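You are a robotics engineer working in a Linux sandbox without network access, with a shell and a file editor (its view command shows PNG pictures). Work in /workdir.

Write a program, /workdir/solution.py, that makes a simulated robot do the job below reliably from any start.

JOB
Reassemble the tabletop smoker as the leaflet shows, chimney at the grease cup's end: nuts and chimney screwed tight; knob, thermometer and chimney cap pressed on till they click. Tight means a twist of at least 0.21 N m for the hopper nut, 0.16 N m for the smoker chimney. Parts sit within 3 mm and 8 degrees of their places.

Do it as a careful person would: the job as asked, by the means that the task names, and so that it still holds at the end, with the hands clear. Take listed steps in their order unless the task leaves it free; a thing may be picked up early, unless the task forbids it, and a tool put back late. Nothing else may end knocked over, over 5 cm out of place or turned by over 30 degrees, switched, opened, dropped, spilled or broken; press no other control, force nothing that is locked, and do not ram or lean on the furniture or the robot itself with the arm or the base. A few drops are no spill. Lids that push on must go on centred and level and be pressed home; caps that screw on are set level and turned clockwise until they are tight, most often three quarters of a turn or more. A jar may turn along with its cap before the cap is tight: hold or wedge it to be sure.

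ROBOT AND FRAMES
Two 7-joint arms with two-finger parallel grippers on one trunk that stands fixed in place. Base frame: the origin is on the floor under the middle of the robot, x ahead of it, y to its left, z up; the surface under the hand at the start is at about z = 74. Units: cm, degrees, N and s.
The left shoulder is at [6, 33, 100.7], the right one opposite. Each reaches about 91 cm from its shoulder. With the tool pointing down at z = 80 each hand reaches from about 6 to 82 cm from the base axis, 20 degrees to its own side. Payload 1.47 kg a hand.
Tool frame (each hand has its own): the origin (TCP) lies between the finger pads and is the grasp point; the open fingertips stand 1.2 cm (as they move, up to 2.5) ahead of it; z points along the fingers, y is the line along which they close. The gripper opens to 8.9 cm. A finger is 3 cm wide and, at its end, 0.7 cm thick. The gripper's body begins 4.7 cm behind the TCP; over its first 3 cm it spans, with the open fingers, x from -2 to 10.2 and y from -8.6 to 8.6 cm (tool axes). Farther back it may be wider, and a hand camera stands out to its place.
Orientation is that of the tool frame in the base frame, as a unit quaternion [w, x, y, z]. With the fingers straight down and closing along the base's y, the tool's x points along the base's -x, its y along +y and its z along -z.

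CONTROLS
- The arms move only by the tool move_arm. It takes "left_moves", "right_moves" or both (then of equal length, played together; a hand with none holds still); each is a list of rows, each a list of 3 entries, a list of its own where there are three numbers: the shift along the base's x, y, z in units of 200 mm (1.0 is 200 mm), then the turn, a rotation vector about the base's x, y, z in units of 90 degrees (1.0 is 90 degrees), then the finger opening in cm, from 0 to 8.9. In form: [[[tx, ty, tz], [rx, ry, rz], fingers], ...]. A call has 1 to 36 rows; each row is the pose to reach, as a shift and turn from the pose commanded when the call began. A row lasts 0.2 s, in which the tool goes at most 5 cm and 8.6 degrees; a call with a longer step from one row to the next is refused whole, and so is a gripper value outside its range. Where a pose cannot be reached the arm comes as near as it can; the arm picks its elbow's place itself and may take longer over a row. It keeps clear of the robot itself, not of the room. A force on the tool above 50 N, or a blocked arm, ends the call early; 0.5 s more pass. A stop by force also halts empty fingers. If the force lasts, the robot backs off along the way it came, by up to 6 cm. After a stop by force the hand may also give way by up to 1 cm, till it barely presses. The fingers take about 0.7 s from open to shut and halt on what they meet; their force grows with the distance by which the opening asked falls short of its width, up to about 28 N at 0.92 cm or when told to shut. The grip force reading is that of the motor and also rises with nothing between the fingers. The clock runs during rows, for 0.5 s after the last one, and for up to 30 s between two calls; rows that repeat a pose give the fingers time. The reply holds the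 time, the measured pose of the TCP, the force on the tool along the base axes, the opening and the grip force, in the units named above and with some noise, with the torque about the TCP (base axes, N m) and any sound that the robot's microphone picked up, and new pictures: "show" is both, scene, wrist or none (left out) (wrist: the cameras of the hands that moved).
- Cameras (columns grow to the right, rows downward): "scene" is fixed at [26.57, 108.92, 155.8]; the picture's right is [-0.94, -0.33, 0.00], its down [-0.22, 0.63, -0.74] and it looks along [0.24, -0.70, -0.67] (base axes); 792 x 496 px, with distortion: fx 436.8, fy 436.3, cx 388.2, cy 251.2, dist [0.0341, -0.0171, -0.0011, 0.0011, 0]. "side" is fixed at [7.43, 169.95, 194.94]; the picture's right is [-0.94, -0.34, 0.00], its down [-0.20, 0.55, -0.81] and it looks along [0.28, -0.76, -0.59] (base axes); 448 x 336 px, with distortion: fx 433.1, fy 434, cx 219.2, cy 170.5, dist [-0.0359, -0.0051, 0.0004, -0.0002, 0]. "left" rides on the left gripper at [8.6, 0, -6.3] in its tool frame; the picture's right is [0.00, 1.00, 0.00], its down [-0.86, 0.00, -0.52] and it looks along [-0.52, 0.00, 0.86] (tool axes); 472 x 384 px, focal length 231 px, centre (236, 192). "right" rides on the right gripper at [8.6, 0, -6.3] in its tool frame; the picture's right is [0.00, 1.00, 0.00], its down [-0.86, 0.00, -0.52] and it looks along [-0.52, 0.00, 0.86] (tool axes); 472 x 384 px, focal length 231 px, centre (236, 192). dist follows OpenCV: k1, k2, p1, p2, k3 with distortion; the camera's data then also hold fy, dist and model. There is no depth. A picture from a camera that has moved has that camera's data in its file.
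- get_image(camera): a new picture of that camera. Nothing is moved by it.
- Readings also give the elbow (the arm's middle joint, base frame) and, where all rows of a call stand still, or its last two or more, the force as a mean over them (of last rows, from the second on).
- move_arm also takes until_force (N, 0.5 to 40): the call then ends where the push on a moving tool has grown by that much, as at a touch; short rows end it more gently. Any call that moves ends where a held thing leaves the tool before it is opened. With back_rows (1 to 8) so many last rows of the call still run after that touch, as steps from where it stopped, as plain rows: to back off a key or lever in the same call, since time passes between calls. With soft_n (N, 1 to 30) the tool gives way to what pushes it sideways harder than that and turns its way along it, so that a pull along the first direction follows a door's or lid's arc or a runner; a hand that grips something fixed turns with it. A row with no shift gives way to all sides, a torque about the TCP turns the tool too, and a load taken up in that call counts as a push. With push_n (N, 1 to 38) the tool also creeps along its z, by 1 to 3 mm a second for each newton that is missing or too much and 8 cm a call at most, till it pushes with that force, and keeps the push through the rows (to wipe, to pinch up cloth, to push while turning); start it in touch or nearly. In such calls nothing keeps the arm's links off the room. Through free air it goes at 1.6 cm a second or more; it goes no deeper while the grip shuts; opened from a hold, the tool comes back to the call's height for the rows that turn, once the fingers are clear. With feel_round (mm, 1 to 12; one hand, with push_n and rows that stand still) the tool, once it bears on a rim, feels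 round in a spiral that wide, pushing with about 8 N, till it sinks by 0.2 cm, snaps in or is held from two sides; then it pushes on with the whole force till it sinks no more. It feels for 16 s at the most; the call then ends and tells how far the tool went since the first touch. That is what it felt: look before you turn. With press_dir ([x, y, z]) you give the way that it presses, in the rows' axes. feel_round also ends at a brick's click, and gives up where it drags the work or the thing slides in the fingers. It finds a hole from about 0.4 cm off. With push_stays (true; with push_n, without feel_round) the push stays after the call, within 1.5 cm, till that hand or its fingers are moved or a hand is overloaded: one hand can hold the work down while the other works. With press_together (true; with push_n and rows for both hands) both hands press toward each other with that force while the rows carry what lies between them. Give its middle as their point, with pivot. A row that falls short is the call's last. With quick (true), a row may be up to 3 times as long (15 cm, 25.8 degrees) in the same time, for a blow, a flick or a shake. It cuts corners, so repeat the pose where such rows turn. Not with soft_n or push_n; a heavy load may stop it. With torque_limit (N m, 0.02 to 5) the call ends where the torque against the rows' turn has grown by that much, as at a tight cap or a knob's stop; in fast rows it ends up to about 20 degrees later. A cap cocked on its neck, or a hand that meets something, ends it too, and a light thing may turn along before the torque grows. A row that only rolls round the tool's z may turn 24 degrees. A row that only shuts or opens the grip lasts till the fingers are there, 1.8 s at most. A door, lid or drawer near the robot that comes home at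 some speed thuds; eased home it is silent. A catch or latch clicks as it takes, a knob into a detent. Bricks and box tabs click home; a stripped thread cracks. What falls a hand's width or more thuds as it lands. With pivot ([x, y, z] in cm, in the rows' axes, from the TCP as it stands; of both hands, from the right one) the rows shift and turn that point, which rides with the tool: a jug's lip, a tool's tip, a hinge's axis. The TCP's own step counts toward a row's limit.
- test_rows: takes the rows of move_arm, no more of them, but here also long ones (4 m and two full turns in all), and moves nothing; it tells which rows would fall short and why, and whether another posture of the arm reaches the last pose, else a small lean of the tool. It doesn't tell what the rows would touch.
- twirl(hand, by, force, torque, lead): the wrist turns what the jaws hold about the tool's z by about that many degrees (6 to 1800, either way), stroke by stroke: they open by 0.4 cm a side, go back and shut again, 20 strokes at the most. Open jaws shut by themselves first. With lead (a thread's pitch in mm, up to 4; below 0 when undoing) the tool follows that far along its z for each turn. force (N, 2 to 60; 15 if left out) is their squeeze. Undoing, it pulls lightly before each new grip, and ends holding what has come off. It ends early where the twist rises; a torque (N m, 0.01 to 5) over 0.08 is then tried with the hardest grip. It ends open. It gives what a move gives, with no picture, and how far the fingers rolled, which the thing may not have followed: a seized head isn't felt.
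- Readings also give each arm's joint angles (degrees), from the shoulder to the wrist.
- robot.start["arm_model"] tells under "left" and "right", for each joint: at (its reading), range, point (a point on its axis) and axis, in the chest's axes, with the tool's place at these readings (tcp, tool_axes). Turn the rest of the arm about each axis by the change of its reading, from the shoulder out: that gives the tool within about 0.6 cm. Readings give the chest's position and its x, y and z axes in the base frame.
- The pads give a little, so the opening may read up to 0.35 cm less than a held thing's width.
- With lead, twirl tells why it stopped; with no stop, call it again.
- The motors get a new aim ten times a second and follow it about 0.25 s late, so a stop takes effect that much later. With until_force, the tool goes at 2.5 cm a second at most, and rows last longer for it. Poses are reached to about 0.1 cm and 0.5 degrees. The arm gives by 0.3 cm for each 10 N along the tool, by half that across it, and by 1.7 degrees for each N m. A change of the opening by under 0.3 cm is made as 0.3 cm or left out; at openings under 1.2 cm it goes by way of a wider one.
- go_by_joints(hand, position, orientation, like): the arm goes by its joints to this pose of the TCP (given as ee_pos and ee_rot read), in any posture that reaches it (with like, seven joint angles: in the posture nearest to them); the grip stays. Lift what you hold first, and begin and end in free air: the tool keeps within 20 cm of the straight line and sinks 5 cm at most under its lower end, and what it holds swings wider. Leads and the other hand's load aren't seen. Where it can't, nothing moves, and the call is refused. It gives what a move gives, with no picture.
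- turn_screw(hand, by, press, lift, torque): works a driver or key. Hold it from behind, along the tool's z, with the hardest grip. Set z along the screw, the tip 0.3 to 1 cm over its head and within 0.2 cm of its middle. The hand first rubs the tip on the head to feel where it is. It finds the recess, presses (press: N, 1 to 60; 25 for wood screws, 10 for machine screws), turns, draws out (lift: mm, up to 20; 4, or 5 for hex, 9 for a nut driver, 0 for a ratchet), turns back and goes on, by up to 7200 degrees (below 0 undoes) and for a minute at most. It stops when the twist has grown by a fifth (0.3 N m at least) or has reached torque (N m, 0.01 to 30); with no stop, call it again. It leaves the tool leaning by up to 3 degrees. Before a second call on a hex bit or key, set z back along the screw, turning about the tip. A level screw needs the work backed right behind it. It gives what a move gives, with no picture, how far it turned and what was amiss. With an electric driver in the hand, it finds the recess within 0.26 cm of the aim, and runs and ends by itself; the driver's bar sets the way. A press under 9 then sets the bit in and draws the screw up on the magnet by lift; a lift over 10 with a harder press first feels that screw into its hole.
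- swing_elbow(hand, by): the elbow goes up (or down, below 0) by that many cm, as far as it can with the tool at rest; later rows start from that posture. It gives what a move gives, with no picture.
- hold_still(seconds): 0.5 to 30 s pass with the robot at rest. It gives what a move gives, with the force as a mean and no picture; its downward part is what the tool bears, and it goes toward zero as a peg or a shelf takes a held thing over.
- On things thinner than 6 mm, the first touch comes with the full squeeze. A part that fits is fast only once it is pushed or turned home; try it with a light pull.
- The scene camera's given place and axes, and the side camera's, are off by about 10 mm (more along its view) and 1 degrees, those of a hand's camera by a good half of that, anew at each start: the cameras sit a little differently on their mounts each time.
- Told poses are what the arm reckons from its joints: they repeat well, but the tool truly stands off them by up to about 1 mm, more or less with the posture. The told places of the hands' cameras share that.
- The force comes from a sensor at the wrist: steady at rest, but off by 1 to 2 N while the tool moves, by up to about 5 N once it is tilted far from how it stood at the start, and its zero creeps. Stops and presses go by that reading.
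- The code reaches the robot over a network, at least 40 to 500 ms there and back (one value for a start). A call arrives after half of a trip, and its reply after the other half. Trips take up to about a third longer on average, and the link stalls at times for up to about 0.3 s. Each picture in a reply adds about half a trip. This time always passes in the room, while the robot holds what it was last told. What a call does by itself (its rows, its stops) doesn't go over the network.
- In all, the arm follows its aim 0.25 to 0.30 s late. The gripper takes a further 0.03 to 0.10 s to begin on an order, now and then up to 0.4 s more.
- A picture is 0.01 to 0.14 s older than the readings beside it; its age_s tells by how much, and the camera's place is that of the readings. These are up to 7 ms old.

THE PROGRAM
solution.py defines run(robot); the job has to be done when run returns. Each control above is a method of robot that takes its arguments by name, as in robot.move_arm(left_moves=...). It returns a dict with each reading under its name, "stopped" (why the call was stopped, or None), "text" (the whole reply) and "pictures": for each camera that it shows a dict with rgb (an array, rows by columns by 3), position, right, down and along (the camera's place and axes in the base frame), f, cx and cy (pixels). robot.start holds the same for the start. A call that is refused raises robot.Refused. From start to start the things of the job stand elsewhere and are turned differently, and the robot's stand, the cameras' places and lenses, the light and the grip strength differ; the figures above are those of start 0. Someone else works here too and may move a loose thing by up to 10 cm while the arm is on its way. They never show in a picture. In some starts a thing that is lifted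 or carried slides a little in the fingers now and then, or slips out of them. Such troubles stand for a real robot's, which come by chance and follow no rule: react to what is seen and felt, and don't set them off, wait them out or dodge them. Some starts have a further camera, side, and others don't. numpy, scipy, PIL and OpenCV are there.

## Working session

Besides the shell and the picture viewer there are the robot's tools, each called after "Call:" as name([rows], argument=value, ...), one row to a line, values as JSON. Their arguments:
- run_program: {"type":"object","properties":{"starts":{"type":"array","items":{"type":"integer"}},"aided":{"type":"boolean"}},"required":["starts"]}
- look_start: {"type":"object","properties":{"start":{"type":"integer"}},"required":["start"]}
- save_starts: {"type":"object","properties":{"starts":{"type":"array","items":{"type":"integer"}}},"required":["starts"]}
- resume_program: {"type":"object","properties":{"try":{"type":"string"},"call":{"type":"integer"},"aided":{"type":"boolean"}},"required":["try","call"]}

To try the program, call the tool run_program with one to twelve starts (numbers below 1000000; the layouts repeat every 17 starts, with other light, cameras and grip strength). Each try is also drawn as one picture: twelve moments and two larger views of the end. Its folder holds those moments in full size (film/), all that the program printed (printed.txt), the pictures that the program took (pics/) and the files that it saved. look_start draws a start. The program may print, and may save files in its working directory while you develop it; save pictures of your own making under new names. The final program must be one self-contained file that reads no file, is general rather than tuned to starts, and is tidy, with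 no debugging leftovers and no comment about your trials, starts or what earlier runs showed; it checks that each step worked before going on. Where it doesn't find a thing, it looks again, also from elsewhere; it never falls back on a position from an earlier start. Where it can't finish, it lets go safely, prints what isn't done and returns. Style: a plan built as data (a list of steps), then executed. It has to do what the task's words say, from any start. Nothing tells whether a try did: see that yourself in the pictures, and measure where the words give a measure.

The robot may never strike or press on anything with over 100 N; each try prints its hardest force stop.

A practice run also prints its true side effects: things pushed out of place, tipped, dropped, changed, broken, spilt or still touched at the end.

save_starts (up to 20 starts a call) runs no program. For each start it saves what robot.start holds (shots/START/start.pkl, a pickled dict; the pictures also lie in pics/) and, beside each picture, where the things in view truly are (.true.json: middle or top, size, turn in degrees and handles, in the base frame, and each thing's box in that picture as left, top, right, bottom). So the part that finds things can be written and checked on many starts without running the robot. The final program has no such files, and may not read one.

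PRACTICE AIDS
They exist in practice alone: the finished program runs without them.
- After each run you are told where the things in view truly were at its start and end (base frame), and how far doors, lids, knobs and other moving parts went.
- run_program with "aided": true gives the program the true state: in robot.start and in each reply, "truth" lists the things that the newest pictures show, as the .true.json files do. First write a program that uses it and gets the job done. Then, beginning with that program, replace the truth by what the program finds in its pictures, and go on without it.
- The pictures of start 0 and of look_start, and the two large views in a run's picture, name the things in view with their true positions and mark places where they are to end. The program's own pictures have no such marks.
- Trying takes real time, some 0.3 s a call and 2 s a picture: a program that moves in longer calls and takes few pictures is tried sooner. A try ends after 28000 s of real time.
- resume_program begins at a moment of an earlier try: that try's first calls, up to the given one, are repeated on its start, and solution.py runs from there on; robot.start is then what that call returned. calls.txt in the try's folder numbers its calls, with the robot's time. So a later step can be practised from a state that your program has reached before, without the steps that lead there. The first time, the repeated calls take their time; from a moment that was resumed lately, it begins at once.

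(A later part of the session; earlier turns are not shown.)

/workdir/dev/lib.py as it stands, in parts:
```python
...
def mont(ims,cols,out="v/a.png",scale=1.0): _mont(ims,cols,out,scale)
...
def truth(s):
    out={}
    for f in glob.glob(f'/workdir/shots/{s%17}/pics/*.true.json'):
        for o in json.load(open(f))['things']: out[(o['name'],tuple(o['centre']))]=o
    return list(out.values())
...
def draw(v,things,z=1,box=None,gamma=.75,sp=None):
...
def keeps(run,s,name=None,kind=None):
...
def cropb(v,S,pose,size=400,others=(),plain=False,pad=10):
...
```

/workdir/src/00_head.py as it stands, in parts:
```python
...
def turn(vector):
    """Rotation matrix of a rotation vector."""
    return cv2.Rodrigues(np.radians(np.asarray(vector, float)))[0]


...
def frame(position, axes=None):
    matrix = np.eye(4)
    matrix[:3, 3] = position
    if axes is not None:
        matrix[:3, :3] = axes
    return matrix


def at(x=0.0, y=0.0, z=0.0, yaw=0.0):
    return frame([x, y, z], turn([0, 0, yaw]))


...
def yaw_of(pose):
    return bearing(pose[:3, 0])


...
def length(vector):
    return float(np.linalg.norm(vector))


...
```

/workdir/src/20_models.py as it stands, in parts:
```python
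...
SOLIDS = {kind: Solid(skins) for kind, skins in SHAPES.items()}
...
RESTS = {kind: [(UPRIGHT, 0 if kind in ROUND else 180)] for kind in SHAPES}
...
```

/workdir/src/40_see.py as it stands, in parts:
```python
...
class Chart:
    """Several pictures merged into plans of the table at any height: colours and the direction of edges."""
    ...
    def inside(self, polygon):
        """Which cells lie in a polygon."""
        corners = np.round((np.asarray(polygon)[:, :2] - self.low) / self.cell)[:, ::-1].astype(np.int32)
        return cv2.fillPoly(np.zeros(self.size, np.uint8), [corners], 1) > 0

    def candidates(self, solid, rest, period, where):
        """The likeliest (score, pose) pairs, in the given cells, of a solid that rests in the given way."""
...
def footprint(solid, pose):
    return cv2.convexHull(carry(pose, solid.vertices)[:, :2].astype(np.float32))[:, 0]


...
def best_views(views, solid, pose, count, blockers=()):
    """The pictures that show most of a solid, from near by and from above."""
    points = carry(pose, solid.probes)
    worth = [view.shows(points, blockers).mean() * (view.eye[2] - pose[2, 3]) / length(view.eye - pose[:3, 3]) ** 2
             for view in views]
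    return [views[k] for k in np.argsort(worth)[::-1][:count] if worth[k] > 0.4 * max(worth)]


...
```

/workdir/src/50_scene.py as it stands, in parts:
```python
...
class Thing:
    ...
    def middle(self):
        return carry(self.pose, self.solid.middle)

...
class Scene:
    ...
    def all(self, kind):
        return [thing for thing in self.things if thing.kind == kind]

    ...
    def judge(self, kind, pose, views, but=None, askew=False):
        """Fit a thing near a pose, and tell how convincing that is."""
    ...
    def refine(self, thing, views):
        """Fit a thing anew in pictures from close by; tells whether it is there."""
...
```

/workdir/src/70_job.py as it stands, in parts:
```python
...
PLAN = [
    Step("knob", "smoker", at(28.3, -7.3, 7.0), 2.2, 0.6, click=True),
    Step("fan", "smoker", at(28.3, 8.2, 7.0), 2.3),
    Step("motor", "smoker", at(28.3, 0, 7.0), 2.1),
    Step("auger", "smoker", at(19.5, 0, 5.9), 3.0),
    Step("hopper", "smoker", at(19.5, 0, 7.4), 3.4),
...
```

View /workdir/v/a.png

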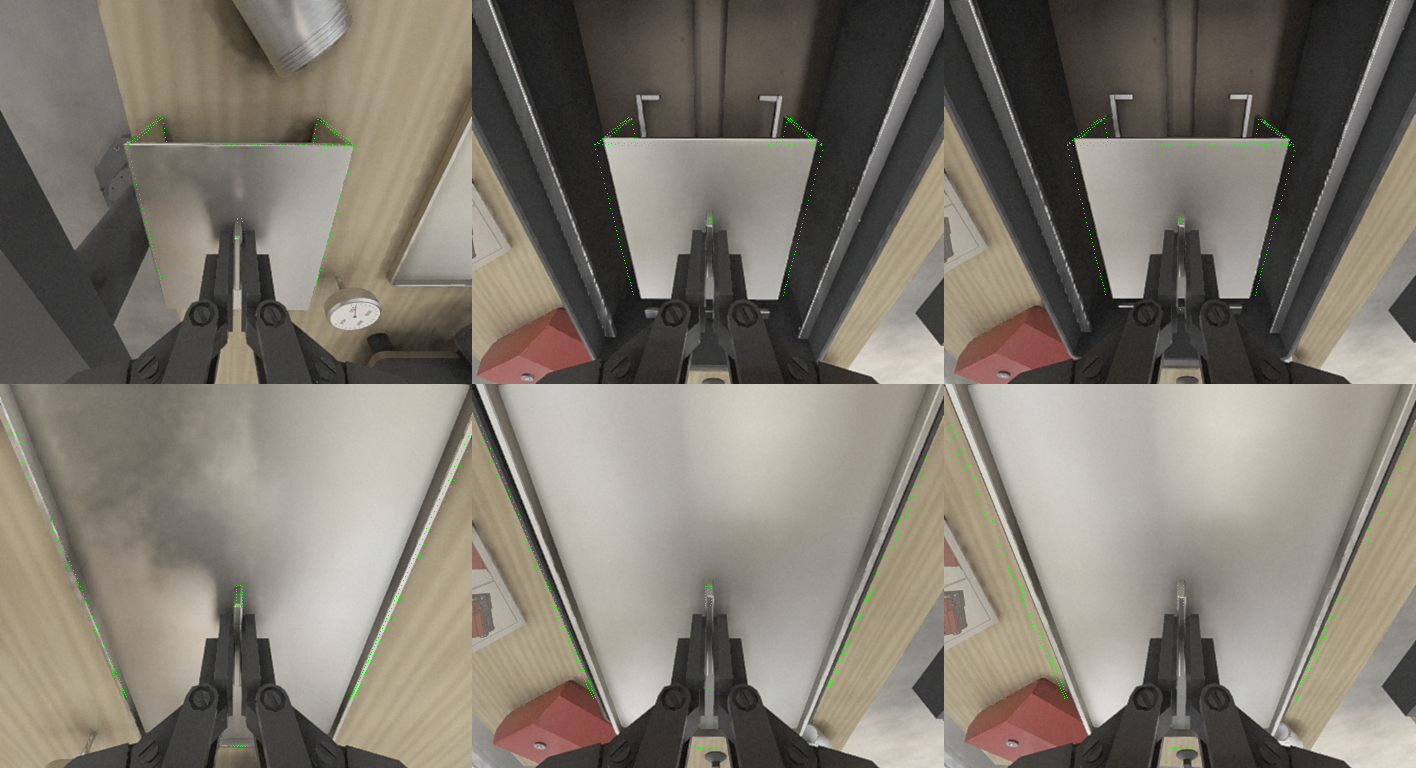

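```bash
cd /workdir && cat > dev/t.py <<'E'
from dev.lib import *
import collections
R=collections.defaultdict(list)
for s in (34,36,37,39,40,41,42,45,46,47,49,50):
    seen=set()
    for K in keeps('014',s,'check'):
        th=K.thing; sc=K.scene
        if th.kind in seen and th.kind!='grate': continue
        seen.add(th.kind)
        def seatof(kind,near):
            st=[p for p in PLAN if p.kind==kind]; ps=[sc.all(p.host)[0].pose@p.seat for p in st]; return min(ps,key=lambda p:length(p[:3,3]-near[:3,3]))
        seat=seatof(th.kind,th.pose)
        if th.kind=='auger': seat=frame(seat[:3,3],th.pose[:3,:3])
        out=[]
        for vs in ([K.views[0]],[K.views[1]]):
            g=sc.judge(th.kind,seat,vs,th); out.append('%.2f(%.1f)'%(g.score,length(g.pose[:3,3]-seat[:3,3])))
        R[th.kind].append('/'.join(out))
        nxt={'fan':'motor','motor':'auger','auger':'hopper','hopper':'guard','guard':'cover','pot':'plate','plate':'baffle','baffle':'pan'}.get(th.kind)
        if nxt: R['no '+nxt].append('%.2f'%sc.judge(nxt,seatof(nxt,th.pose),K.views[:1],sc.all(nxt)[0]).score)
        if th.kind=='motor' and not sc.all('fan')[0].seated and s in(46,49): R['no fan'].append('%.2f'%sc.judge('fan',seatof('fan',th.pose),K.views[:1],sc.all('fan')[0]).score)
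for k,v in R.items(): print(k,' '.join(v))
ims=[]
for s in (40,41):
    K=keeps('014',s,'survey')[0]; sc=K.scene; tr=[o for o in truth(s) if o['name']=='pellet auger'][0]; p=at(*tr['centre'],tr['yaw']); S=SOLIDS['auger']
    sc.things.remove(sc.all('auger')[0])
    print(s,tr['centre'],tr['yaw'],[(t.kind,t.middle.round(1).tolist()) for t in sc.things if length(t.middle[:2]-p[:2,3])<12], 'judge at truth',[round(sc.judge('auger',p@frame([0,0,0],turn([r,0,0])),K.views).score,2) for r in range(0,360,60)])
    ch=Chart(K.views,sc.table.min(0)-6,sc.table.max(0)+6,.3); ch.free=ch.inside(sc.table)
    for t in sc.things:
        if t.kind!='cradle': ch.free&=~ch.inside(footprint(t.solid,t.pose))
    for rest,per in RESTS['auger']: print('  ',[(round(a,2),b[:2,3].round().tolist(),round(yaw_of(b))) for a,b in ch.candidates(S,rest,per,ch.free)])
    for v in best_views(K.views,S,p,3): ims.append(cropb(v,S,p,380,plain=True,pad=26))
mont(ims,3)
E
python -m dev.t
```

```text
fan 0.52(0.1)/0.48(0.4) 0.71(0.1)/0.66(0.3) 0.64(0.1)/0.61(0.0) 0.65(0.3)/0.40(0.6) 0.63(0.0)/0.51(0.4) 0.60(0.1)/0.46(0.4) 0.63(0.0)/0.61(0.1) 0.68(0.1)/0.63(0.1) 0.66(0.2)/0.38(0.6) 0.64(0.1)/0.67(0.1)
no motor 0.29 0.33 0.36 0.26 0.32 0.26 0.37 0.33 0.25 0.35
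motor 0.69(0.1)/0.57(0.1) 0.56(0.0)/0.66(0.1) 0.61(0.1)/0.54(0.1) 0.53(0.1)/0.48(0.1) 0.55(0.0)/0.49(0.1) 0.53(0.0)/0.45(0.1) 0.66(0.1)/0.57(0.1) 0.53(0.0)/0.63(0.0) 0.59(0.1)/0.58(0.1) 0.50(0.0)/0.52(0.1) 0.59(0.0)/0.57(0.1) 0.51(0.2)/0.60(0.1)
no auger 0.13 0.16 0.11 0.06 0.17 0.07 0.12 0.00 0.16 0.07 0.22 0.11
auger 0.52(0.1)/0.47(0.1) 0.42(0.1)/0.40(0.1) 0.49(0.1)/0.47(0.1) 0.56(0.1)/0.51(0.1) 0.61(0.1)/0.51(0.1) 0.55(0.1)/0.47(0.1) 0.54(0.1)/0.50(0.2)
no hopper 0.06 0.03 0.05 0.03 0.04 0.04 0.05
hopper 0.64(0.1)/0.64(0.1) 0.67(0.1)/0.65(0.0) 0.67(0.0)/0.62(0.1) 0.51(0.0)/0.48(0.0) 0.53(0.1)/0.51(0.1) 0.50(0.0)/0.52(0.0) 0.64(0.1)/0.63(0.1) 0.61(0.1)/0.63(0.1) 0.65(0.1)/0.65(0.1) 0.58(0.1)/0.60(0.2) 0.63(0.1)/0.63(0.0) 0.70(0.1)/0.67(0.1)
no guard 0.11 0.10 0.09 0.07 0.08 0.08 0.11 0.08 0.12 0.07 0.10 0.11
guard 0.66(0.1)/0.49(0.1)
no cover 0.32
cover 0.68(0.1)/0.65(0.1)
cup 0.70(0.0)/0.55(0.1)
pot 0.61(0.0)/0.47(0.1)
no plate 0.10
plate 0.51(0.2)/0.42(0.2)
no baffle 0.19
baffle 0.71(0.1)/0.68(0.1)
no pan 0.24
grate 0.68(0.1)/0.62(0.1) 0.56(0.1)/0.49(0.1) 0.54(0.3)/0.45(0.3) 0.68(0.1)/0.60(0.1)
hood 0.73(0.1)/0.66(0.1)
no fan 0.38 0.23
40 [33.7, -6.9, 75.2] -22.0 [('cradle', [33.6, -18.7, 75.2]), ('motor', [38.0, 3.0, 76.1])] judge at truth [0.43, 0.47, 0.45, 0.44, 0.42, 0.44]
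   [(0.25, [35.0, -10.0], 50), (0.24, [100.0, -6.0], 89), (0.23, [101.0, -45.0], 89), (0.23, [100.0, -55.0], 89), (0.23, [100.0, -51.0], 89), (0.22, [101.0, 11.0], 95), (0.22, [100.0, -61.0], 89)]
   [(0.25, [100.0, -42.0], 89), (0.25, [100.0, -46.0], 89), (0.25, [100.0, -53.0], 89), (0.25, [100.0, -57.0], 89), (0.24, [100.0, -6.0], 95), (0.24, [35.0, -10.0], 50), (0.23, [101.0, 11.0], 95)]
   [(0.27, [100.0, -46.0], 89), (0.26, [100.0, -40.0], 89), (0.24, [100.0, -6.0], 89), (0.24, [100.0, -57.0], 84), (0.24, [100.0, 11.0], 95), (0.23, [100.0, 15.0], 89), (0.23, [100.0, 6.0], 84)]
41 [33.5, -13.5, 76.0] -90.0 [('nut', [29.8, -22.4, 74.7]), ('plate', [39.9, -13.7, 75.9])] judge at truth [0.49, 0.49, 0.48, 0.44, 0.4, 0.5]
   [(0.34, [33.0, -10.0], 156), (0.26, [101.0, -42.0], 89), (0.25, [101.0, -53.0], 89), (0.25, [101.0, -49.0], 89), (0.21, [26.0, 29.0], 100), (0.21, [101.0, 14.0], 89), (0.2, [100.0, 9.0], 95)]
   [(0.31, [33.0, -16.0], 156), (0.31, [33.0, -11.0], 167), (0.28, [101.0, -42.0], 89), (0.28, [26.0, 31.0], 89), (0.26, [101.0, -53.0], 89), (0.23, [26.0, 13.0], 95), (0.22, [26.0, 47.0], 89)]
   [(0.36, [33.0, -11.0], 161), (0.34, [33.0, -15.0], 161), (0.27, [100.0, -40.0], 84), (0.25, [100.0, -50.0], 84), (0.25, [100.0, -54.0], 84), (0.25, [26.0, 31.0], 95), (0.22, [26.0, 13.0], 95)]
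```

View /workdir/v/a.png

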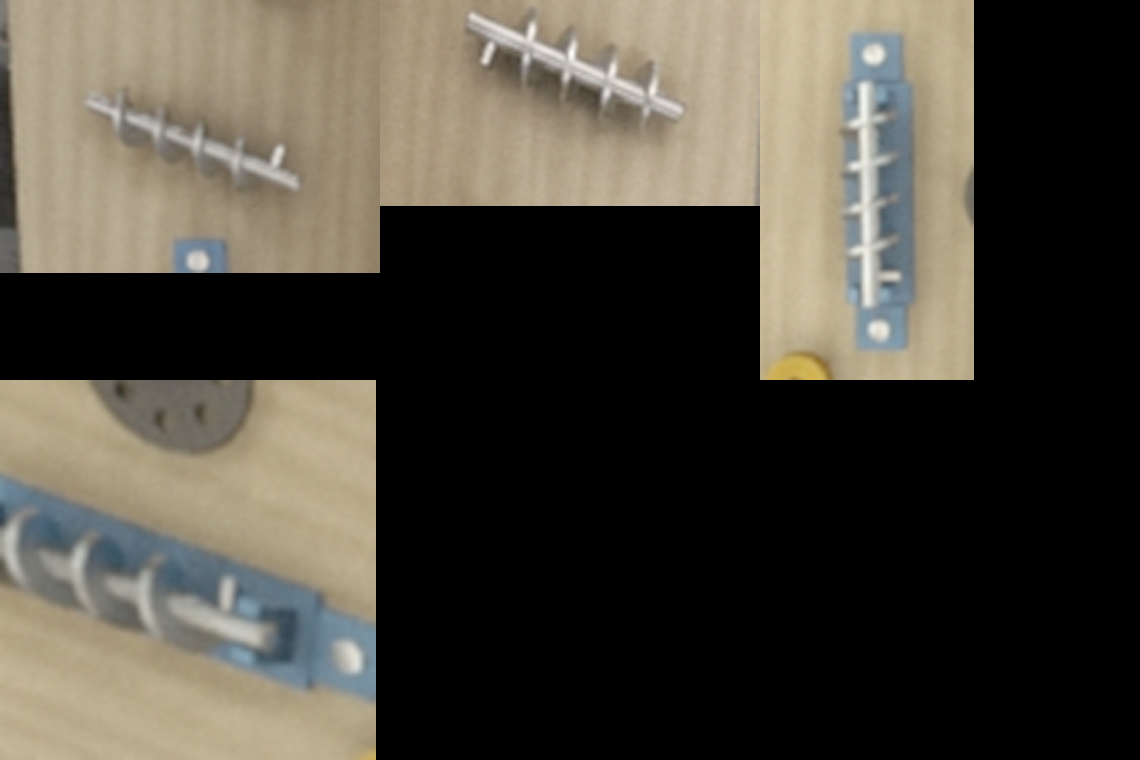

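```bash
cd /workdir && grep '^#' runs/014_start47/log.txt | grep -A22 'take fan' | grep -v TOUCH | cut -c1-150 | head -14; grep '^#' runs/014_start47/log.txt | grep -B1 'did not close'| cut -c1-150; grep -B2 'met something.*auger' runs/014_start37/log.txt | cut -c1-200;  grep '^#' runs/014_start39/log.txt | grep -B3 -A3 'did not close'| cut -c1-150; grep '^#' runs/014_start50/log.txt | grep -B2 -A4 'not where'| cut -c1-150; cat > dev/t.py <<'E'
from dev.lib import *
ims=[]
for s,kind,name,i in ((47,'auger','take',0),(37,'auger','take',1),(47,'fan','seat',0)):
    K=keeps('014',s,name,kind)[i]; sc=K.scene; th=K.thing
    if name=='take':
        sc.refine(th,K.views); c=sc.all('cradle')[0]
        for v in K.views: ims.append(cropb(v,th.solid,th.pose,400,[(c.solid,c.pose)],pad=20))
    else:
        for v in K.views: ims.append(draw(v,[(th.solid,v.tool@K.hold),(K.host.solid,K.host.pose)],1))
mont(ims,3)
E
python -m dev.t
```

```text
# take fan left tilt 0 cost 3.7
# REFINE fan score 0.73 moved [ 0.09  0.04 -0.02] at [23.17 21.36 76.73]
# gap 1.99 of 2.00 force [0.24 0.12 0.16]
# SLIDE fan [-0.01 -0.04 -0.17  0.   -0.   -0.  ] [ 0.02 -0.01  0.7   0.   -0.    0.  ]
# HOST smoker edges 0.60 [0.01 0.03 0.01] tilt 0
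# SEAT fan short 1.42 [-3.4  0.4  1.7]
--
# take fan left tilt 0 cost 4.2
# REFINE fan score 0.74 moved [ 0.31 -0.11 -0.01] at [66.31  8.89 76.75]
# gap 1.99 of 2.00 force [0.42 0.06 0.42]
# SLIDE fan [-0.03 -0.05  0.33 -0.   -0.    0.  ] [ 0.05 -0.03  0.33 -0.   -0.   -0.  ]
# HOST smoker edges 0.62 [0.   0.01 0.  ] tilt 0
# SEAT fan short 0.00 [0.5 0.1 0.8]
# REFINE fan score 0.55 moved [ 0.07 -0.13  0.14] at [58.29 -9.54 83.91]
# gap 3.05 of 2.48 force [-0.6   7.57 -2.83]
# TROUBLE the fingers did not close on the auger
--
# gap 3.00 of 2.48 force [-0.68 10.45 -3.56]
# TROUBLE the fingers did not close on the auger
--
# gap 3.05 of 2.48 force [-1.46  7.78  4.96]
# TROUBLE the fingers did not close on the auger
--
# gap 3.08 of 2.48 force [ 0.63  7.31 -3.07]
# TROUBLE the fingers did not close on the auger
# GAVEUP auger the fingers did not close on the auger
183 [580] move_arm {'right_moves': 4} time_s: 357.8 | ee_pos: [43.2, -20.87, 83.43] | wrist_force: [0.0, 0.0, 0.3] | mean force: [-0.21, 0.08, 0.25] | wrist_torque: [-0.01, 0.0, 0.0] | opening: 4.13 |
184 [582] move_arm {'right_moves': 14, 'until_force': 7} time_s: 361.1 | ee_pos: [43.14, -20.79, 78.76] | wrist_force: [-2.0, 0.3, 3.7] | wrist_torque: [-0.07, 0.06, -0.03] | opening: 4.13 | gripper_f
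# TROUBLE the fingers met something on their way down to the auger
--
199 [615] move_arm {'right_moves': 4} time_s: 388.0 | ee_pos: [43.21, -20.87, 83.56] | wrist_force: [-0.1, 0.1, 0.2] | mean force: [-0.13, 0.01, 0.14] | wrist_torque: [-0.01, -0.03, 0.0] | opening: 4.
200 [619] move_arm {'right_moves': 14, 'until_force': 7} time_s: 391.3 | ee_pos: [43.21, -20.91, 78.82] | wrist_force: [-1.6, 0.8, 2.7] | wrist_torque: [-0.1, 0.04, -0.05] | opening: 4.09 | gripper_fo
# TROUBLE the fingers met something on their way down to the auger
--
216 [660] move_arm {'left_moves': 4} time_s: 423.8 | ee_pos: [43.15, -20.84, 83.48] | wrist_force: [1.0, 0.5, -0.4] | mean force: [0.79, 0.34, -0.51] | wrist_torque: [-0.07, 0.14, -0.01] | opening: 4.
217 [663] move_arm {'left_moves': 14, 'until_force': 7} time_s: 427.4 | ee_pos: [43.13, -20.92, 78.67] | wrist_force: [0.5, 0.8, 1.0] | wrist_torque: [0.01, 0.08, 0.01] | opening: 4.09 | gripper_force
# TROUBLE the fingers met something on their way down to the auger
# GAVEUP auger the fingers met something on their way down to the auger
# take motor left tilt 0 cost 2.5
# REFINE motor score 0.50 moved [ 0.08  0.   -0.03] at [33.63  9.29 76.17]
# gap 2.69 of 4.00 force [ 0.26  0.23 -0.14]
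# TROUBLE the fingers did not close on the motor
# FIND motor [(0.42, array([36.3, 15.5, 74. ]), 0, False), (0.44, array([36.3, 15.5, 74. ]), 1, True)]
# take motor left tilt 46 cost 6.2
# REFINE motor score 0.49 moved [ 0.04  0.04 -0.01] at [36.3  15.55 76.25]
# take auger right tilt 31 cost 8.3
# REFINE auger score 0.24 moved [ 3.1  -1.91  2.42] at [ 81.26 -71.91  77.28]
# TROUBLE the auger is not where it was
# FIND auger [(0.22, array([ 89.1, -69.6,  75.5]), 19, False), (0.29, array([ 68.2, -55.8,  76.1]), 23, True)]
# FIND auger [(0.25, array([ 86.6, -69.7,  75.3]), 14, False), (0.28, array([ 66.7, -55.6,  78.2]), 31, True)]
# FIND auger [(0.62, array([ 43.4, -23.6,  76.2]), 78, False)]
# take auger right tilt 0 cost 3.9
```

View /workdir/v/a.png

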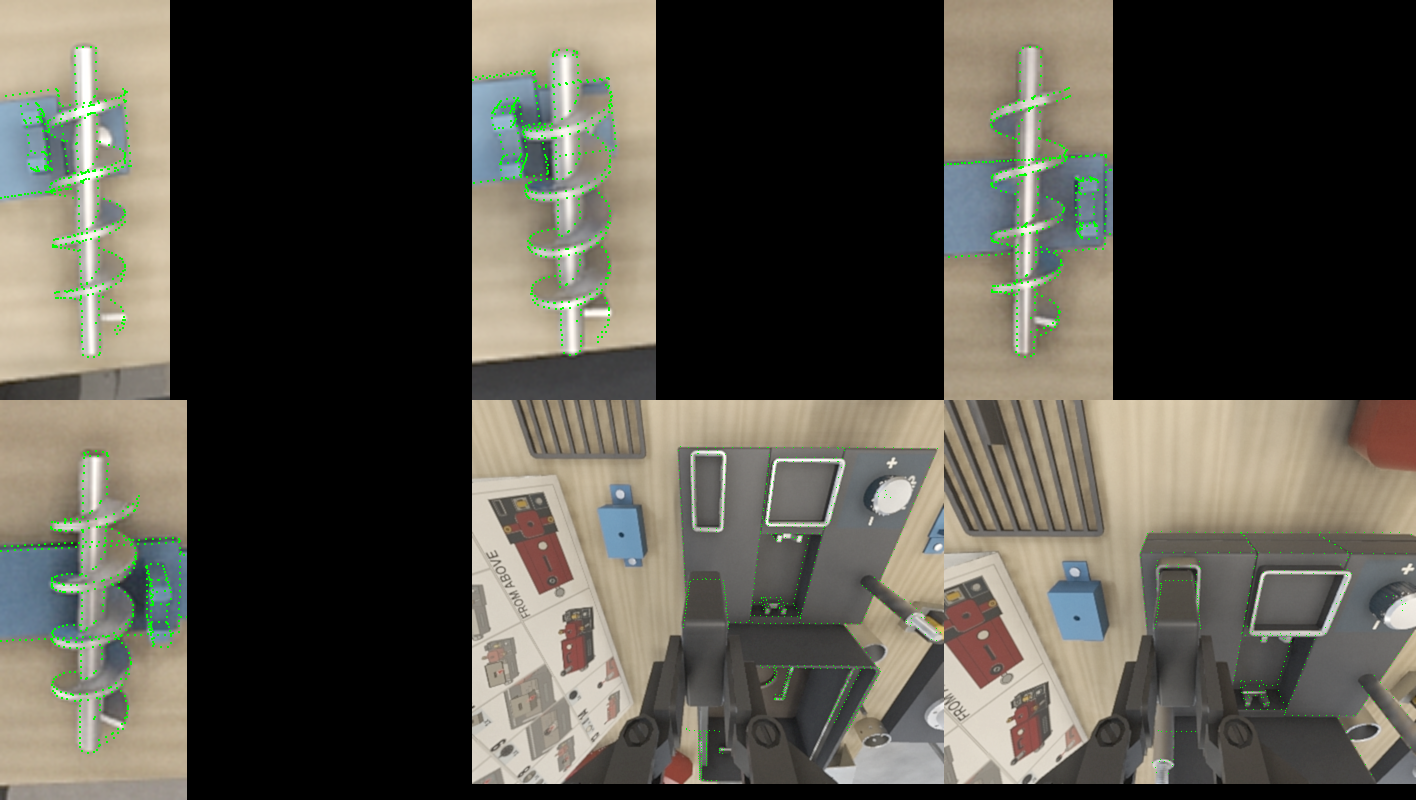

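```bash
cd /workdir && wc -l src/*.py dev/*.py && cat src/00_head.py src/10_mesh.py src/20_models.py
```

```text
   106 src/00_head.py
   124 src/10_mesh.py
   139 src/20_models.py
   140 src/30_arm.py
   352 src/40_see.py
   277 src/50_scene.py
   238 src/60_plan.py
   465 src/70_job.py
    22 dev/det.py
    12 dev/e1.py
    22 dev/e2.py
    13 dev/fing.py
    81 dev/lib.py
    45 dev/lib0.py
    44 dev/log.py
    53 dev/m_parts.py
    33 dev/m_smoker.py
    46 dev/pfit.py
    27 dev/plan.py
    14 dev/plot.py
    10 dev/t.py
    17 dev/top.py
    58 dev/x1.py
  2338 total
"""Reassemble the tabletop smoker with two arms and their wrist cameras.

Lengths are in cm, angles in degrees, poses are 4 x 4 matrices in the base frame.
"""
import contextlib
import itertools
from collections import namedtuple

import cv2
import numpy as np
from scipy.optimize import least_squares
from scipy.spatial.transform import Rotation

UP = np.array([0.0, 0.0, 1.0])
TABLE = 74.0


class Trouble(Exception):
    """A step did not come out as it should."""


# ---------------------------------------------------------------- poses

def turn(vector):
    """Rotation matrix of a rotation vector."""
    return cv2.Rodrigues(np.radians(np.asarray(vector, float)))[0]


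def turn_vector(matrix):
    return Rotation.from_matrix(matrix).as_rotvec(degrees=True)


def frame(position, axes=None):
    matrix = np.eye(4)
    matrix[:3, 3] = position
    if axes is not None:
        matrix[:3, :3] = axes
    return matrix


def at(x=0.0, y=0.0, z=0.0, yaw=0.0):
    return frame([x, y, z], turn([0, 0, yaw]))


def inverse(pose):
    return frame(-pose[:3, :3].T @ pose[:3, 3], pose[:3, :3].T)


def carry(pose, points):
    return np.asarray(points, float) @ pose[:3, :3].T + pose[:3, 3]


def shifted(pose, shift):
    return frame(pose[:3, 3] + shift, pose[:3, :3])


def nudged(pose, change):
    """The pose shifted by change[:3] and turned about its origin by change[3:]."""
    return frame(pose[:3, 3] + change[:3], turn(change[3:]) @ pose[:3, :3])


def turned_about(pose, point, angle):
    """The pose turned about the upright line through a point."""
    return at(*point, yaw=angle) @ at(*-point) @ pose


def turn_between(first, second):
    return turn_vector(second[:3, :3] @ first[:3, :3].T)


def close_to(first, second, distance, angle):
    return length(first[:3, 3] - second[:3, 3]) < distance and length(turn_between(first, second)) < angle


def bearing(vectors):
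    return np.degrees(np.arctan2(vectors[..., 1], vectors[..., 0]))


def yaw_of(pose):
    return bearing(pose[:3, 0])


def tilt_of(pose):
    return float(np.degrees(np.arccos(np.clip(pose[2, 2], -1, 1))))


def heading(angle):
    return np.array([np.cos(np.radians(angle)), np.sin(np.radians(angle)), 0.0])


def wrap(angle, period=360.0):
    return (angle + period / 2) % period - period / 2


def length(vector):
    return float(np.linalg.norm(vector))


def ramp(values, low, high):
    return np.clip((values - low) / (high - low), 0, 1)


def unit(vectors):
    return vectors / (np.linalg.norm(vectors, axis=-1, keepdims=True) + 1e-12)


# ---------------------------------------------------------------- solids

def outline(z, width, depth, radius=0.0):
    """A level rectangle with rounded corners."""
    corners = np.array([[1, 1], [-1, 1], [-1, -1], [1, -1]]) * [width / 2 - radius, depth / 2 - radius]
    steps = np.linspace(0, 90, 6) if radius else [0]
    return np.array([[x, y, z] + radius * heading(90 * k + a) for k, (x, y) in enumerate(corners) for a in steps])


def loft(colour, rings, place=None):
    """A skin over rings that follow one another; a ring shrunk to a point closes it."""
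    rings = np.array(rings)
    return [(colour, rings if place is None else carry(place, rings))]


def capped(rings):
    return [np.broadcast_to(rings[0].mean(0), rings[0].shape), *rings,
            np.broadcast_to(rings[-1].mean(0), rings[-1].shape)]


def lathe(colour, profile, place=None, sides=24):
    """A solid of revolution from (radius, z) pairs."""
    circle = np.array([heading(a) for a in np.arange(sides) * 360 / sides]) * (1 + 3.3 / sides ** 2)
    return loft(colour, [circle * radius + z * UP for radius, z in profile], place)


def rod(colour, radius, low, high, place=None):
    return lathe(colour, [(0, low), (radius, low), (radius, high), (0, high)], place, 24 if radius > 0.7 else 16)


def block(colour, width, depth, low, high, place=None, radius=0.0):
    return loft(colour, capped([outline(z, width, depth, radius) for z in (low, high)]), place)


def cushion(colour, width, depth, low, high, radius):
    """A block whose upright and upper edges are rounded."""
    rings = [outline(high - radius * (1 - sine), width - 2 * radius * (1 - cosine), depth - 2 * radius * (1 - cosine),
                     radius * cosine + 0.001) for cosine, sine, _ in map(heading, np.linspace(0, 90, 5))]
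    return loft(colour, capped([outline(low, width, depth, radius)] + rings))


def fence(colour, width, depth, wall, low, high, radius, place=None):
    """A rectangular wall, given by its outside."""
    inner = (width - 2 * wall, depth - 2 * wall, max(radius - wall, 0.05))
    return loft(colour, [outline(low, width, depth, radius), outline(high, width, depth, radius),
                         outline(high, *inner), outline(low, *inner)], place)


def pipe(colour, radius, path):
    """A round bar along a path in the x-z plane."""
    path = np.array([[x, 0, z] for x, z in path], float)
    along = unit(np.gradient(path, axis=0))
    circle = np.array([heading(a)[:2] for a in np.arange(16) * 22.5]) * radius
    return loft(colour, [p + circle @ [np.cross([0, 1, 0], t), [0, 1, 0]] for p, t in zip(path, along)])


class Solid:
    """A triangle mesh that tells which of its edges a camera sees."""

    def __init__(self, skins):
        vertices, faces, colours, edges, count = [], [], [], [], 0
        for colour, rings in skins:
            levels, n = rings.shape[:2]
            index = count + np.arange(levels * n).reshape(levels, n)
            after = np.roll(index, -1, 1)
            quad = len(faces) + np.arange((levels - 1) * n).reshape(levels - 1, n)
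            faces += np.stack([index[:-1], after[:-1], after[1:], index[1:]], -1).reshape(-1, 4).tolist()
            colours += [colour] * quad.size
            edges.append(np.stack([index[:-1], index[1:], quad, np.roll(quad, 1, 1)], -1).reshape(-1, 4))
            edges.append(np.stack([index[1:-1], after[1:-1], quad[:-1], quad[1:]], -1).reshape(-1, 4))
            vertices.append(rings.reshape(-1, 3))
            count += levels * n
        self.vertices = v = np.concatenate(vertices)
        faces, edges = np.array(faces), np.concatenate(edges)
        self.normals = unit(np.cross(v[faces[:, 2]] - v[faces[:, 0]], v[faces[:, 3]] - v[faces[:, 1]]))
        self.edges = edges[np.linalg.norm(v[edges[:, 0]] - v[edges[:, 1]], axis=1) > 1e-4]
        self.sharp = (self.normals[self.edges[:, 2]] * self.normals[self.edges[:, 3]]).sum(1) < 0.87
        triangles = np.concatenate([faces[:, :3], faces[:, [0, 2, 3]]])
        corners = v[triangles]
        area = np.linalg.norm(np.cross(corners[:, 1] - corners[:, 0], corners[:, 2] - corners[:, 0]), axis=1) / 2
        self.triangles, self.areas = triangles[area > 1e-5], area[area > 1e-5]
        self.colours = np.array(colours * 2)[area > 1e-5]
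        self.middle = (v.min(0) + v.max(0)) / 2
        self.radius = np.linalg.norm(v[:, :2], axis=1).max()
        self.bound = np.linalg.norm(v - self.middle, axis=1).max()
        self.probes = self.surface_points(60)[0]
        self.dust = self.surface_points(int(30 * area.sum()))[0].astype(np.float32)

    def hides(self, eye, points, slack=0.12):
        """Which points lie behind this solid as seen from the eye (all in the solid's frame)."""
        a, b, c = (self.vertices[self.triangles] - eye).transpose(1, 0, 2)
        volume = (a * np.cross(b, c)).sum(1)
        sides = [(np.cross(p, q) * np.sign(volume)[:, None]).T.astype(np.float32) for p, q in ((a, b), (b, c), (c, a))]
        rays = points - eye
        rays = (rays - slack * unit(rays)).astype(np.float32)
        u, v, w = (rays @ side for side in sides)
        return ((u > 0) & (v > 0) & (w > 0) & (u + v + w > np.abs(volume))).any(1)

    def contour(self, eye, spacing):
        """Points on the creases and silhouettes in view, as (first vertex, second vertex, share of the way)."""
        start, end = self.vertices[self.edges[:, 0]], self.vertices[self.edges[:, 1]]
        facing = [((eye - start) * self.normals[self.edges[:, k]]).sum(1) > 0 for k in (2, 3)]
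        shown = (facing[0] != facing[1]) | (self.sharp & facing[0])
        ends = np.cumsum(np.linalg.norm(end - start, axis=1) * shown)
        marks = np.arange(spacing / 2, ends[-1], spacing)
        which = np.searchsorted(ends, marks)
        share = 1 - (ends[which] - marks) / np.linalg.norm(end - start, axis=1)[which]
        points = start[which] + share[:, None] * (end - start)[which]
        seen = ~self.hides(eye, points + 0.03 * unit(sum(self.normals[self.edges[which, k]] for k in (2, 3))))
        return self.edges[which[seen], 0], self.edges[which[seen], 1], share[seen]

    def outline_points(self, eye, spacing):
        first, second, share = self.contour(eye, spacing)
        along = self.vertices[second] - self.vertices[first]
        return self.vertices[first] + share[:, None] * along, unit(along)

    def surface_points(self, count):
        """Evenly spread points on the surface, with their colours."""
        ends = np.cumsum(self.areas)
        k = np.arange(count) + 0.5
        which = np.searchsorted(ends, k / count * ends[-1])
        s, t = np.sqrt(k * 0.7548777 % 1)[:, None], (k * 0.5698403 % 1)[:, None]
        a, b, c = self.vertices[self.triangles[which]].transpose(1, 0, 2)
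        return a * (1 - s) + b * s * (1 - t) + c * s * t, self.colours[which]


# ---------------------------------------------------------------- the smoker and its parts
# The smoker's frame lies on the table under the middle of the firebox, x toward the deck.
# A part's frame lies under the middle of its foot.

WOOD, STEEL, DARK, RED, YELLOW, BLUE, WHITE = range(7)
SIGNS = (1, -1)
ON_SIDE = frame([0, 0, 0], turn([0, 90, 0]))


def smoker_base():
    skins = fence(DARK, 26.62, 18.62, 0.36, 2.28, 13.44, 1.17) + block(DARK, 26.5, 18.5, 2.3, 2.9, radius=1.17)
    for k in SIGNS:
        skins += block(STEEL, 24.7, 0.75, 11.3, 11.6, at(0, k * 8.575))
        skins += block(STEEL, 1.1, 12, 9.2, 9.5, at(k * 12.4))
        skins += block(STEEL, 13.14, 0.34, 2.9, 3.6, at(0, k * 5.4))
        skins += block(DARK, 18.4, 7.67, 2.3, 6.85, at(22.55, k * 6.89))
        skins += lathe(STEEL, [(0.68, 6.85), (0.68, 13.9), (0.4, 13.9), (0.4, 16), (0.25, 16.2), (0, 16.2)],
                       at(19.5, k * 9.2), 16)
        skins += block(STEEL, 0.6, 1.55, 4, 5.4, at(19.5 + k * 4.5))
        for j in SIGNS:
            skins += block(STEEL, 0.34, 1.4, 2.9, 3.6, at(j * 6.4, k * 4.54))
            skins += block(STEEL, 0.6, 0.45, 4, 6.65, at(19.5 + k * 4.5, j))
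    skins += block(DARK, 1.09, 6.1, 2.3, 6.85, at(13.9)) + block(DARK, 7.19, 6.1, 2.3, 6.85, at(28.15))
    skins += block(DARK, 10.1, 6.1, 2.3, 4, at(19.5))
    skins += lathe(DARK, [(3.15, 2.9), (3.15, 3.5), (2.9, 3.5), (2.9, 2.9)])
    skins += fence(STEEL, 5.45, 5.85, 0.25, 6.85, 7.95, 0.5, at(28.3))
    skins += fence(STEEL, 6.42, 2.8, 0.25, 6.85, 8.17, 0.5, at(28.3, 8.2))
    skins += rod(STEEL, 0.27, 6.85, 8.05, at(28.3, -7.3))
    return skins + lathe(DARK, [(0, 2.37), (2.7, 2.37), (2.7, 4.55), (2.4, 4.55), (2.4, 2.7), (0, 2.7)], at(-16.8))


def beaker(radius, height, wall):
    inner = radius - wall
    return lathe(STEEL, [(0, 0), (radius, 0), (radius, height), (inner, height), (inner, wall), (0, wall)])


def grille(colour, width, depth, high, rim, bar, pitch, fin):
    skins = fence(colour, width, depth, rim, 0, high, 0.68) + block(colour, bar, fin, high, 2.4)
    return skins + sum((block(colour, bar, depth - 2 * rim, 0, high, at(k * pitch)) for k in range(-3, 4)), [])


def auger():
    section = [(0.28, 0.11), (1.24, 0.11), (1.24, -0.11), (0.28, -0.11)]
    flight = [[r * heading(z * 200) + (z + dz) * UP for r, dz in section] for z in np.linspace(-3.8, 3.8, 57)]
    return rod(STEEL, 0.32, -4.93, 4.93, ON_SIDE) + loft(STEEL, flight, ON_SIDE)


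def hopper():
    skins = loft(RED, [outline(0, 7.7, 6.0, 0.7), outline(0, 8.3, 6.6, 1), outline(4.05, 11.02, 9, 1.9),
                       outline(9, 11.02, 9, 1.9), outline(9, 10.38, 8.4, 1.6), outline(6.07, 10.38, 8.4, 1.6),
                       outline(6.07, 9.14, 7.25, 0.96), outline(4.05, 9.14, 7.25, 0.96)])
    for k in SIGNS:
        skins += block(RED, 3.18, 6.3, 6.57, 7.04, at(0, k * 7.65))
        skins += lathe(RED, [(0.5, 7.04), (0.49, 7.06), (0.48, 7.04)], at(0, k * 9.2), 16)
    return skins


def hood():
    skins = loft(RED, capped([outline(0.5, 26.56, 18.56), outline(3.48, 26.56, 18.56), outline(6.68, 26.56, 11.63)]))
    skins += lathe(STEEL, [(2.28, 6.68), (2.28, 7.95), (1.85, 7.95), (1.85, 6.68)], at(9.2, -1.2))
    skins += lathe(STEEL, [(0.92, 6.68), (0.92, 7.08), (0.28, 7.08), (0.28, 6.68)], at(-8.8, 1.2))
    arch = [(3.5, 6.68), (3.5, 9), (3.2, 9.7), (2.5, 10)]
    return skins + pipe(DARK, 0.66, [(-x, z) for x, z in arch] + arch[::-1])


def hand(gap, margin=0.0):
    """The fingers and the front of the gripper's body, in the tool's frame."""
    tip = fingertip(gap) + margin
    skins = block(DARK, 7, 15, -8, -5.4 + margin, at(-0.7))
    for k in SIGNS:
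        def section(z, width, inner, outer):
            return outline(z, width + 2 * margin, outer - inner + 2 * margin) + [0, k * (gap + inner + outer) / 2, 0]
        skins += loft(DARK, capped([section(tip - 3.9 - margin, 3.2, 0, 1.1), section(tip, 3.1, 0, 0.7)]))
        skins += loft(DARK, capped([section(tip - 7.5, 3, 0.5, 4.1), section(tip - 4.9, 3, 0.4, 3.6),
                                    section(tip - 3.9 - margin, 3, 0.3, 2.2)]))
    return skins


def fingertip(gap):
    """How far the fingertips stand ahead of the TCP."""
    return np.sqrt(5.5 ** 2 - (gap / 2 - 0.894) ** 2) - 3.004


SHAPES = {
    "smoker": smoker_base(),
    "cradle": block(BLUE, 10.4, 3.2, 0, 0.4) + block(BLUE, 14.8, 2.2, 0, 0.25)
    + sum((block(BLUE, 0.5, 1.8, 0.4, 1.6, at(k * 4.4)) for k in SIGNS), [])
    + sum((block(BLUE, 0.5, 0.4, 1.6, 2.4, at(k * 4.4, j * 0.7)) for k in SIGNS for j in SIGNS), []),
    "leaflet": block(STEEL, 18.5, 42, 0, 0.3, at(9.25))
    + block(STEEL, 35, 42, -0.2, 0, frame(0.3 * UP, turn([0, -60, 0])) @ at(17.5)),
    "stand": block(BLUE, 6, 4.4, 0, 2.6) + block(BLUE, 10.4, 2.2, 0, 0.25),
    "knob": lathe(STEEL, [(0, 0), (1.48, 0), (1.48, 1.5), (1.29, 1.75), (0, 1.75)]),
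    "fan": cushion(DARK, 5.55, 1.96, 0, 5.55, 0.15),
    "motor": block(STEEL, 4.62, 5.02, 0, 1.76) + block(DARK, 3.95, 2.32, 1.76, 4.35)
    + cushion(YELLOW, 2.18, 3.75, 2.2, 4.52, 0.3),
    "auger": auger(),
    "hopper": hopper(),
    "nut": lathe(YELLOW, [(0.43, 0), (1, 0), (1, 0.36), (1.46, 0.36), (1.46, 1.41), (0.43, 1.41), (0.43, 0)]),
    "guard": grille(STEEL, 9.46, 7.45, 0.3, 0.52, 0.35, 1.18, 3.2),
    "cover": block(RED, 11.2, 9.2, 0.5, 0.75, radius=2)
    + lathe(DARK, [(0.9, 0.75), (0.9, 1.85), (1.19, 1.85), (1.19, 2.88), (0, 2.88)]),
    "cup": beaker(2.2, 4.76, 0.2),
    "pot": beaker(2.8, 3.6, 0.2),
    "plate": lathe(DARK, [(0, 0), (2.43, 0), (2.43, 0.32), (0.5, 0.32), (0.5, 3.9), (0, 3.9)]),
    "baffle": block(STEEL, 11.94, 9.92, 4.68, 4.88) + block(STEEL, 4, 0.26, 4.88, 6.25)
    + sum((block(STEEL, 11.94, 0.2, 0, 4.68, at(0, k * 4.86)) for k in SIGNS), []),
    "pan": fence(STEEL, 25.25, 15.55, 0.2, 0, 0.88, 0.82) + block(STEEL, 25.15, 15.45, 0, 0.26, radius=0.82)
    + block(STEEL, 6, 0.28, 0.26, 1.85),
    "grate": grille(DARK, 12.6, 17.5, 0.45, 0.55, 0.4, 1.57, 3.4),
    "hood": hood(),
    "thermometer": lathe(WHITE, [(0, 0), (0.25, 0), (0.25, 2.8), (2.1, 2.8), (2.1, 3.6), (1.92, 3.88), (0, 3.88)]),
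    "chimney": lathe(STEEL, [(1.5, 0), (1.8, 0), (1.8, 6.55), (1.5, 6.55), (1.5, 0)])
    + lathe(STEEL, [(0, 6.5), (0.6, 6.5), (0.6, 7.2), (0.29, 7.2), (0.29, 8.46), (0, 8.46)], sides=16),
    "cap": lathe(DARK, [(0, 0), (2.61, 0), (2.61, 0.12), (1, 1.2), (1, 2.36), (0, 2.36)]),
}
SOLIDS = {kind: Solid(skins) for kind, skins in SHAPES.items()}


def toppled(angle, kind, yaw=0):
    """A part tipped over by this angle, with its middle over the origin and its lowest point at height 0."""
    pose = frame([0, 0, 0], turn([0, angle, 0])) @ at(yaw=yaw) @ at(z=-SOLIDS[kind].middle[2])
    return at(z=-carry(pose, SOLIDS[kind].vertices)[:, 2].min()) @ pose


# How each thing may rest on the table, and after how many degrees of yaw it looks the same (0: always).
UPRIGHT = np.eye(4)
ROUND = ("knob", "nut", "cup", "pot", "plate", "thermometer", "chimney", "cap")
RESTS = {kind: [(UPRIGHT, 0 if kind in ROUND else 180)] for kind in SHAPES}
RESTS.update({kind: [(UPRIGHT, 360)] for kind in ("smoker", "hood")})
RESTS["leaflet"] = [(at(yaw=-40), 80)]
RESTS["chimney"].append((toppled(90, "chimney"), 360))
RESTS["auger"] = [(at(z=height), 180) for height in (1.3, 1.65, 2.0)]
# Further ways in which a part may lie after a fall.
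FALLEN = {kind: [(toppled(90, kind), 360)] for kind in ("cup", "pot", "knob", "nut")}
FALLEN.update({kind: [(toppled(angle, kind), 360)] for kind, angle in (("thermometer", 56), ("plate", 117), ("cap", 124))})
FALLEN["fan"] = [(toppled(90, "fan", 90), 90)]
FALLEN["motor"] = [(toppled(90, "motor", yaw), 360) for yaw in (0, 90)]
```

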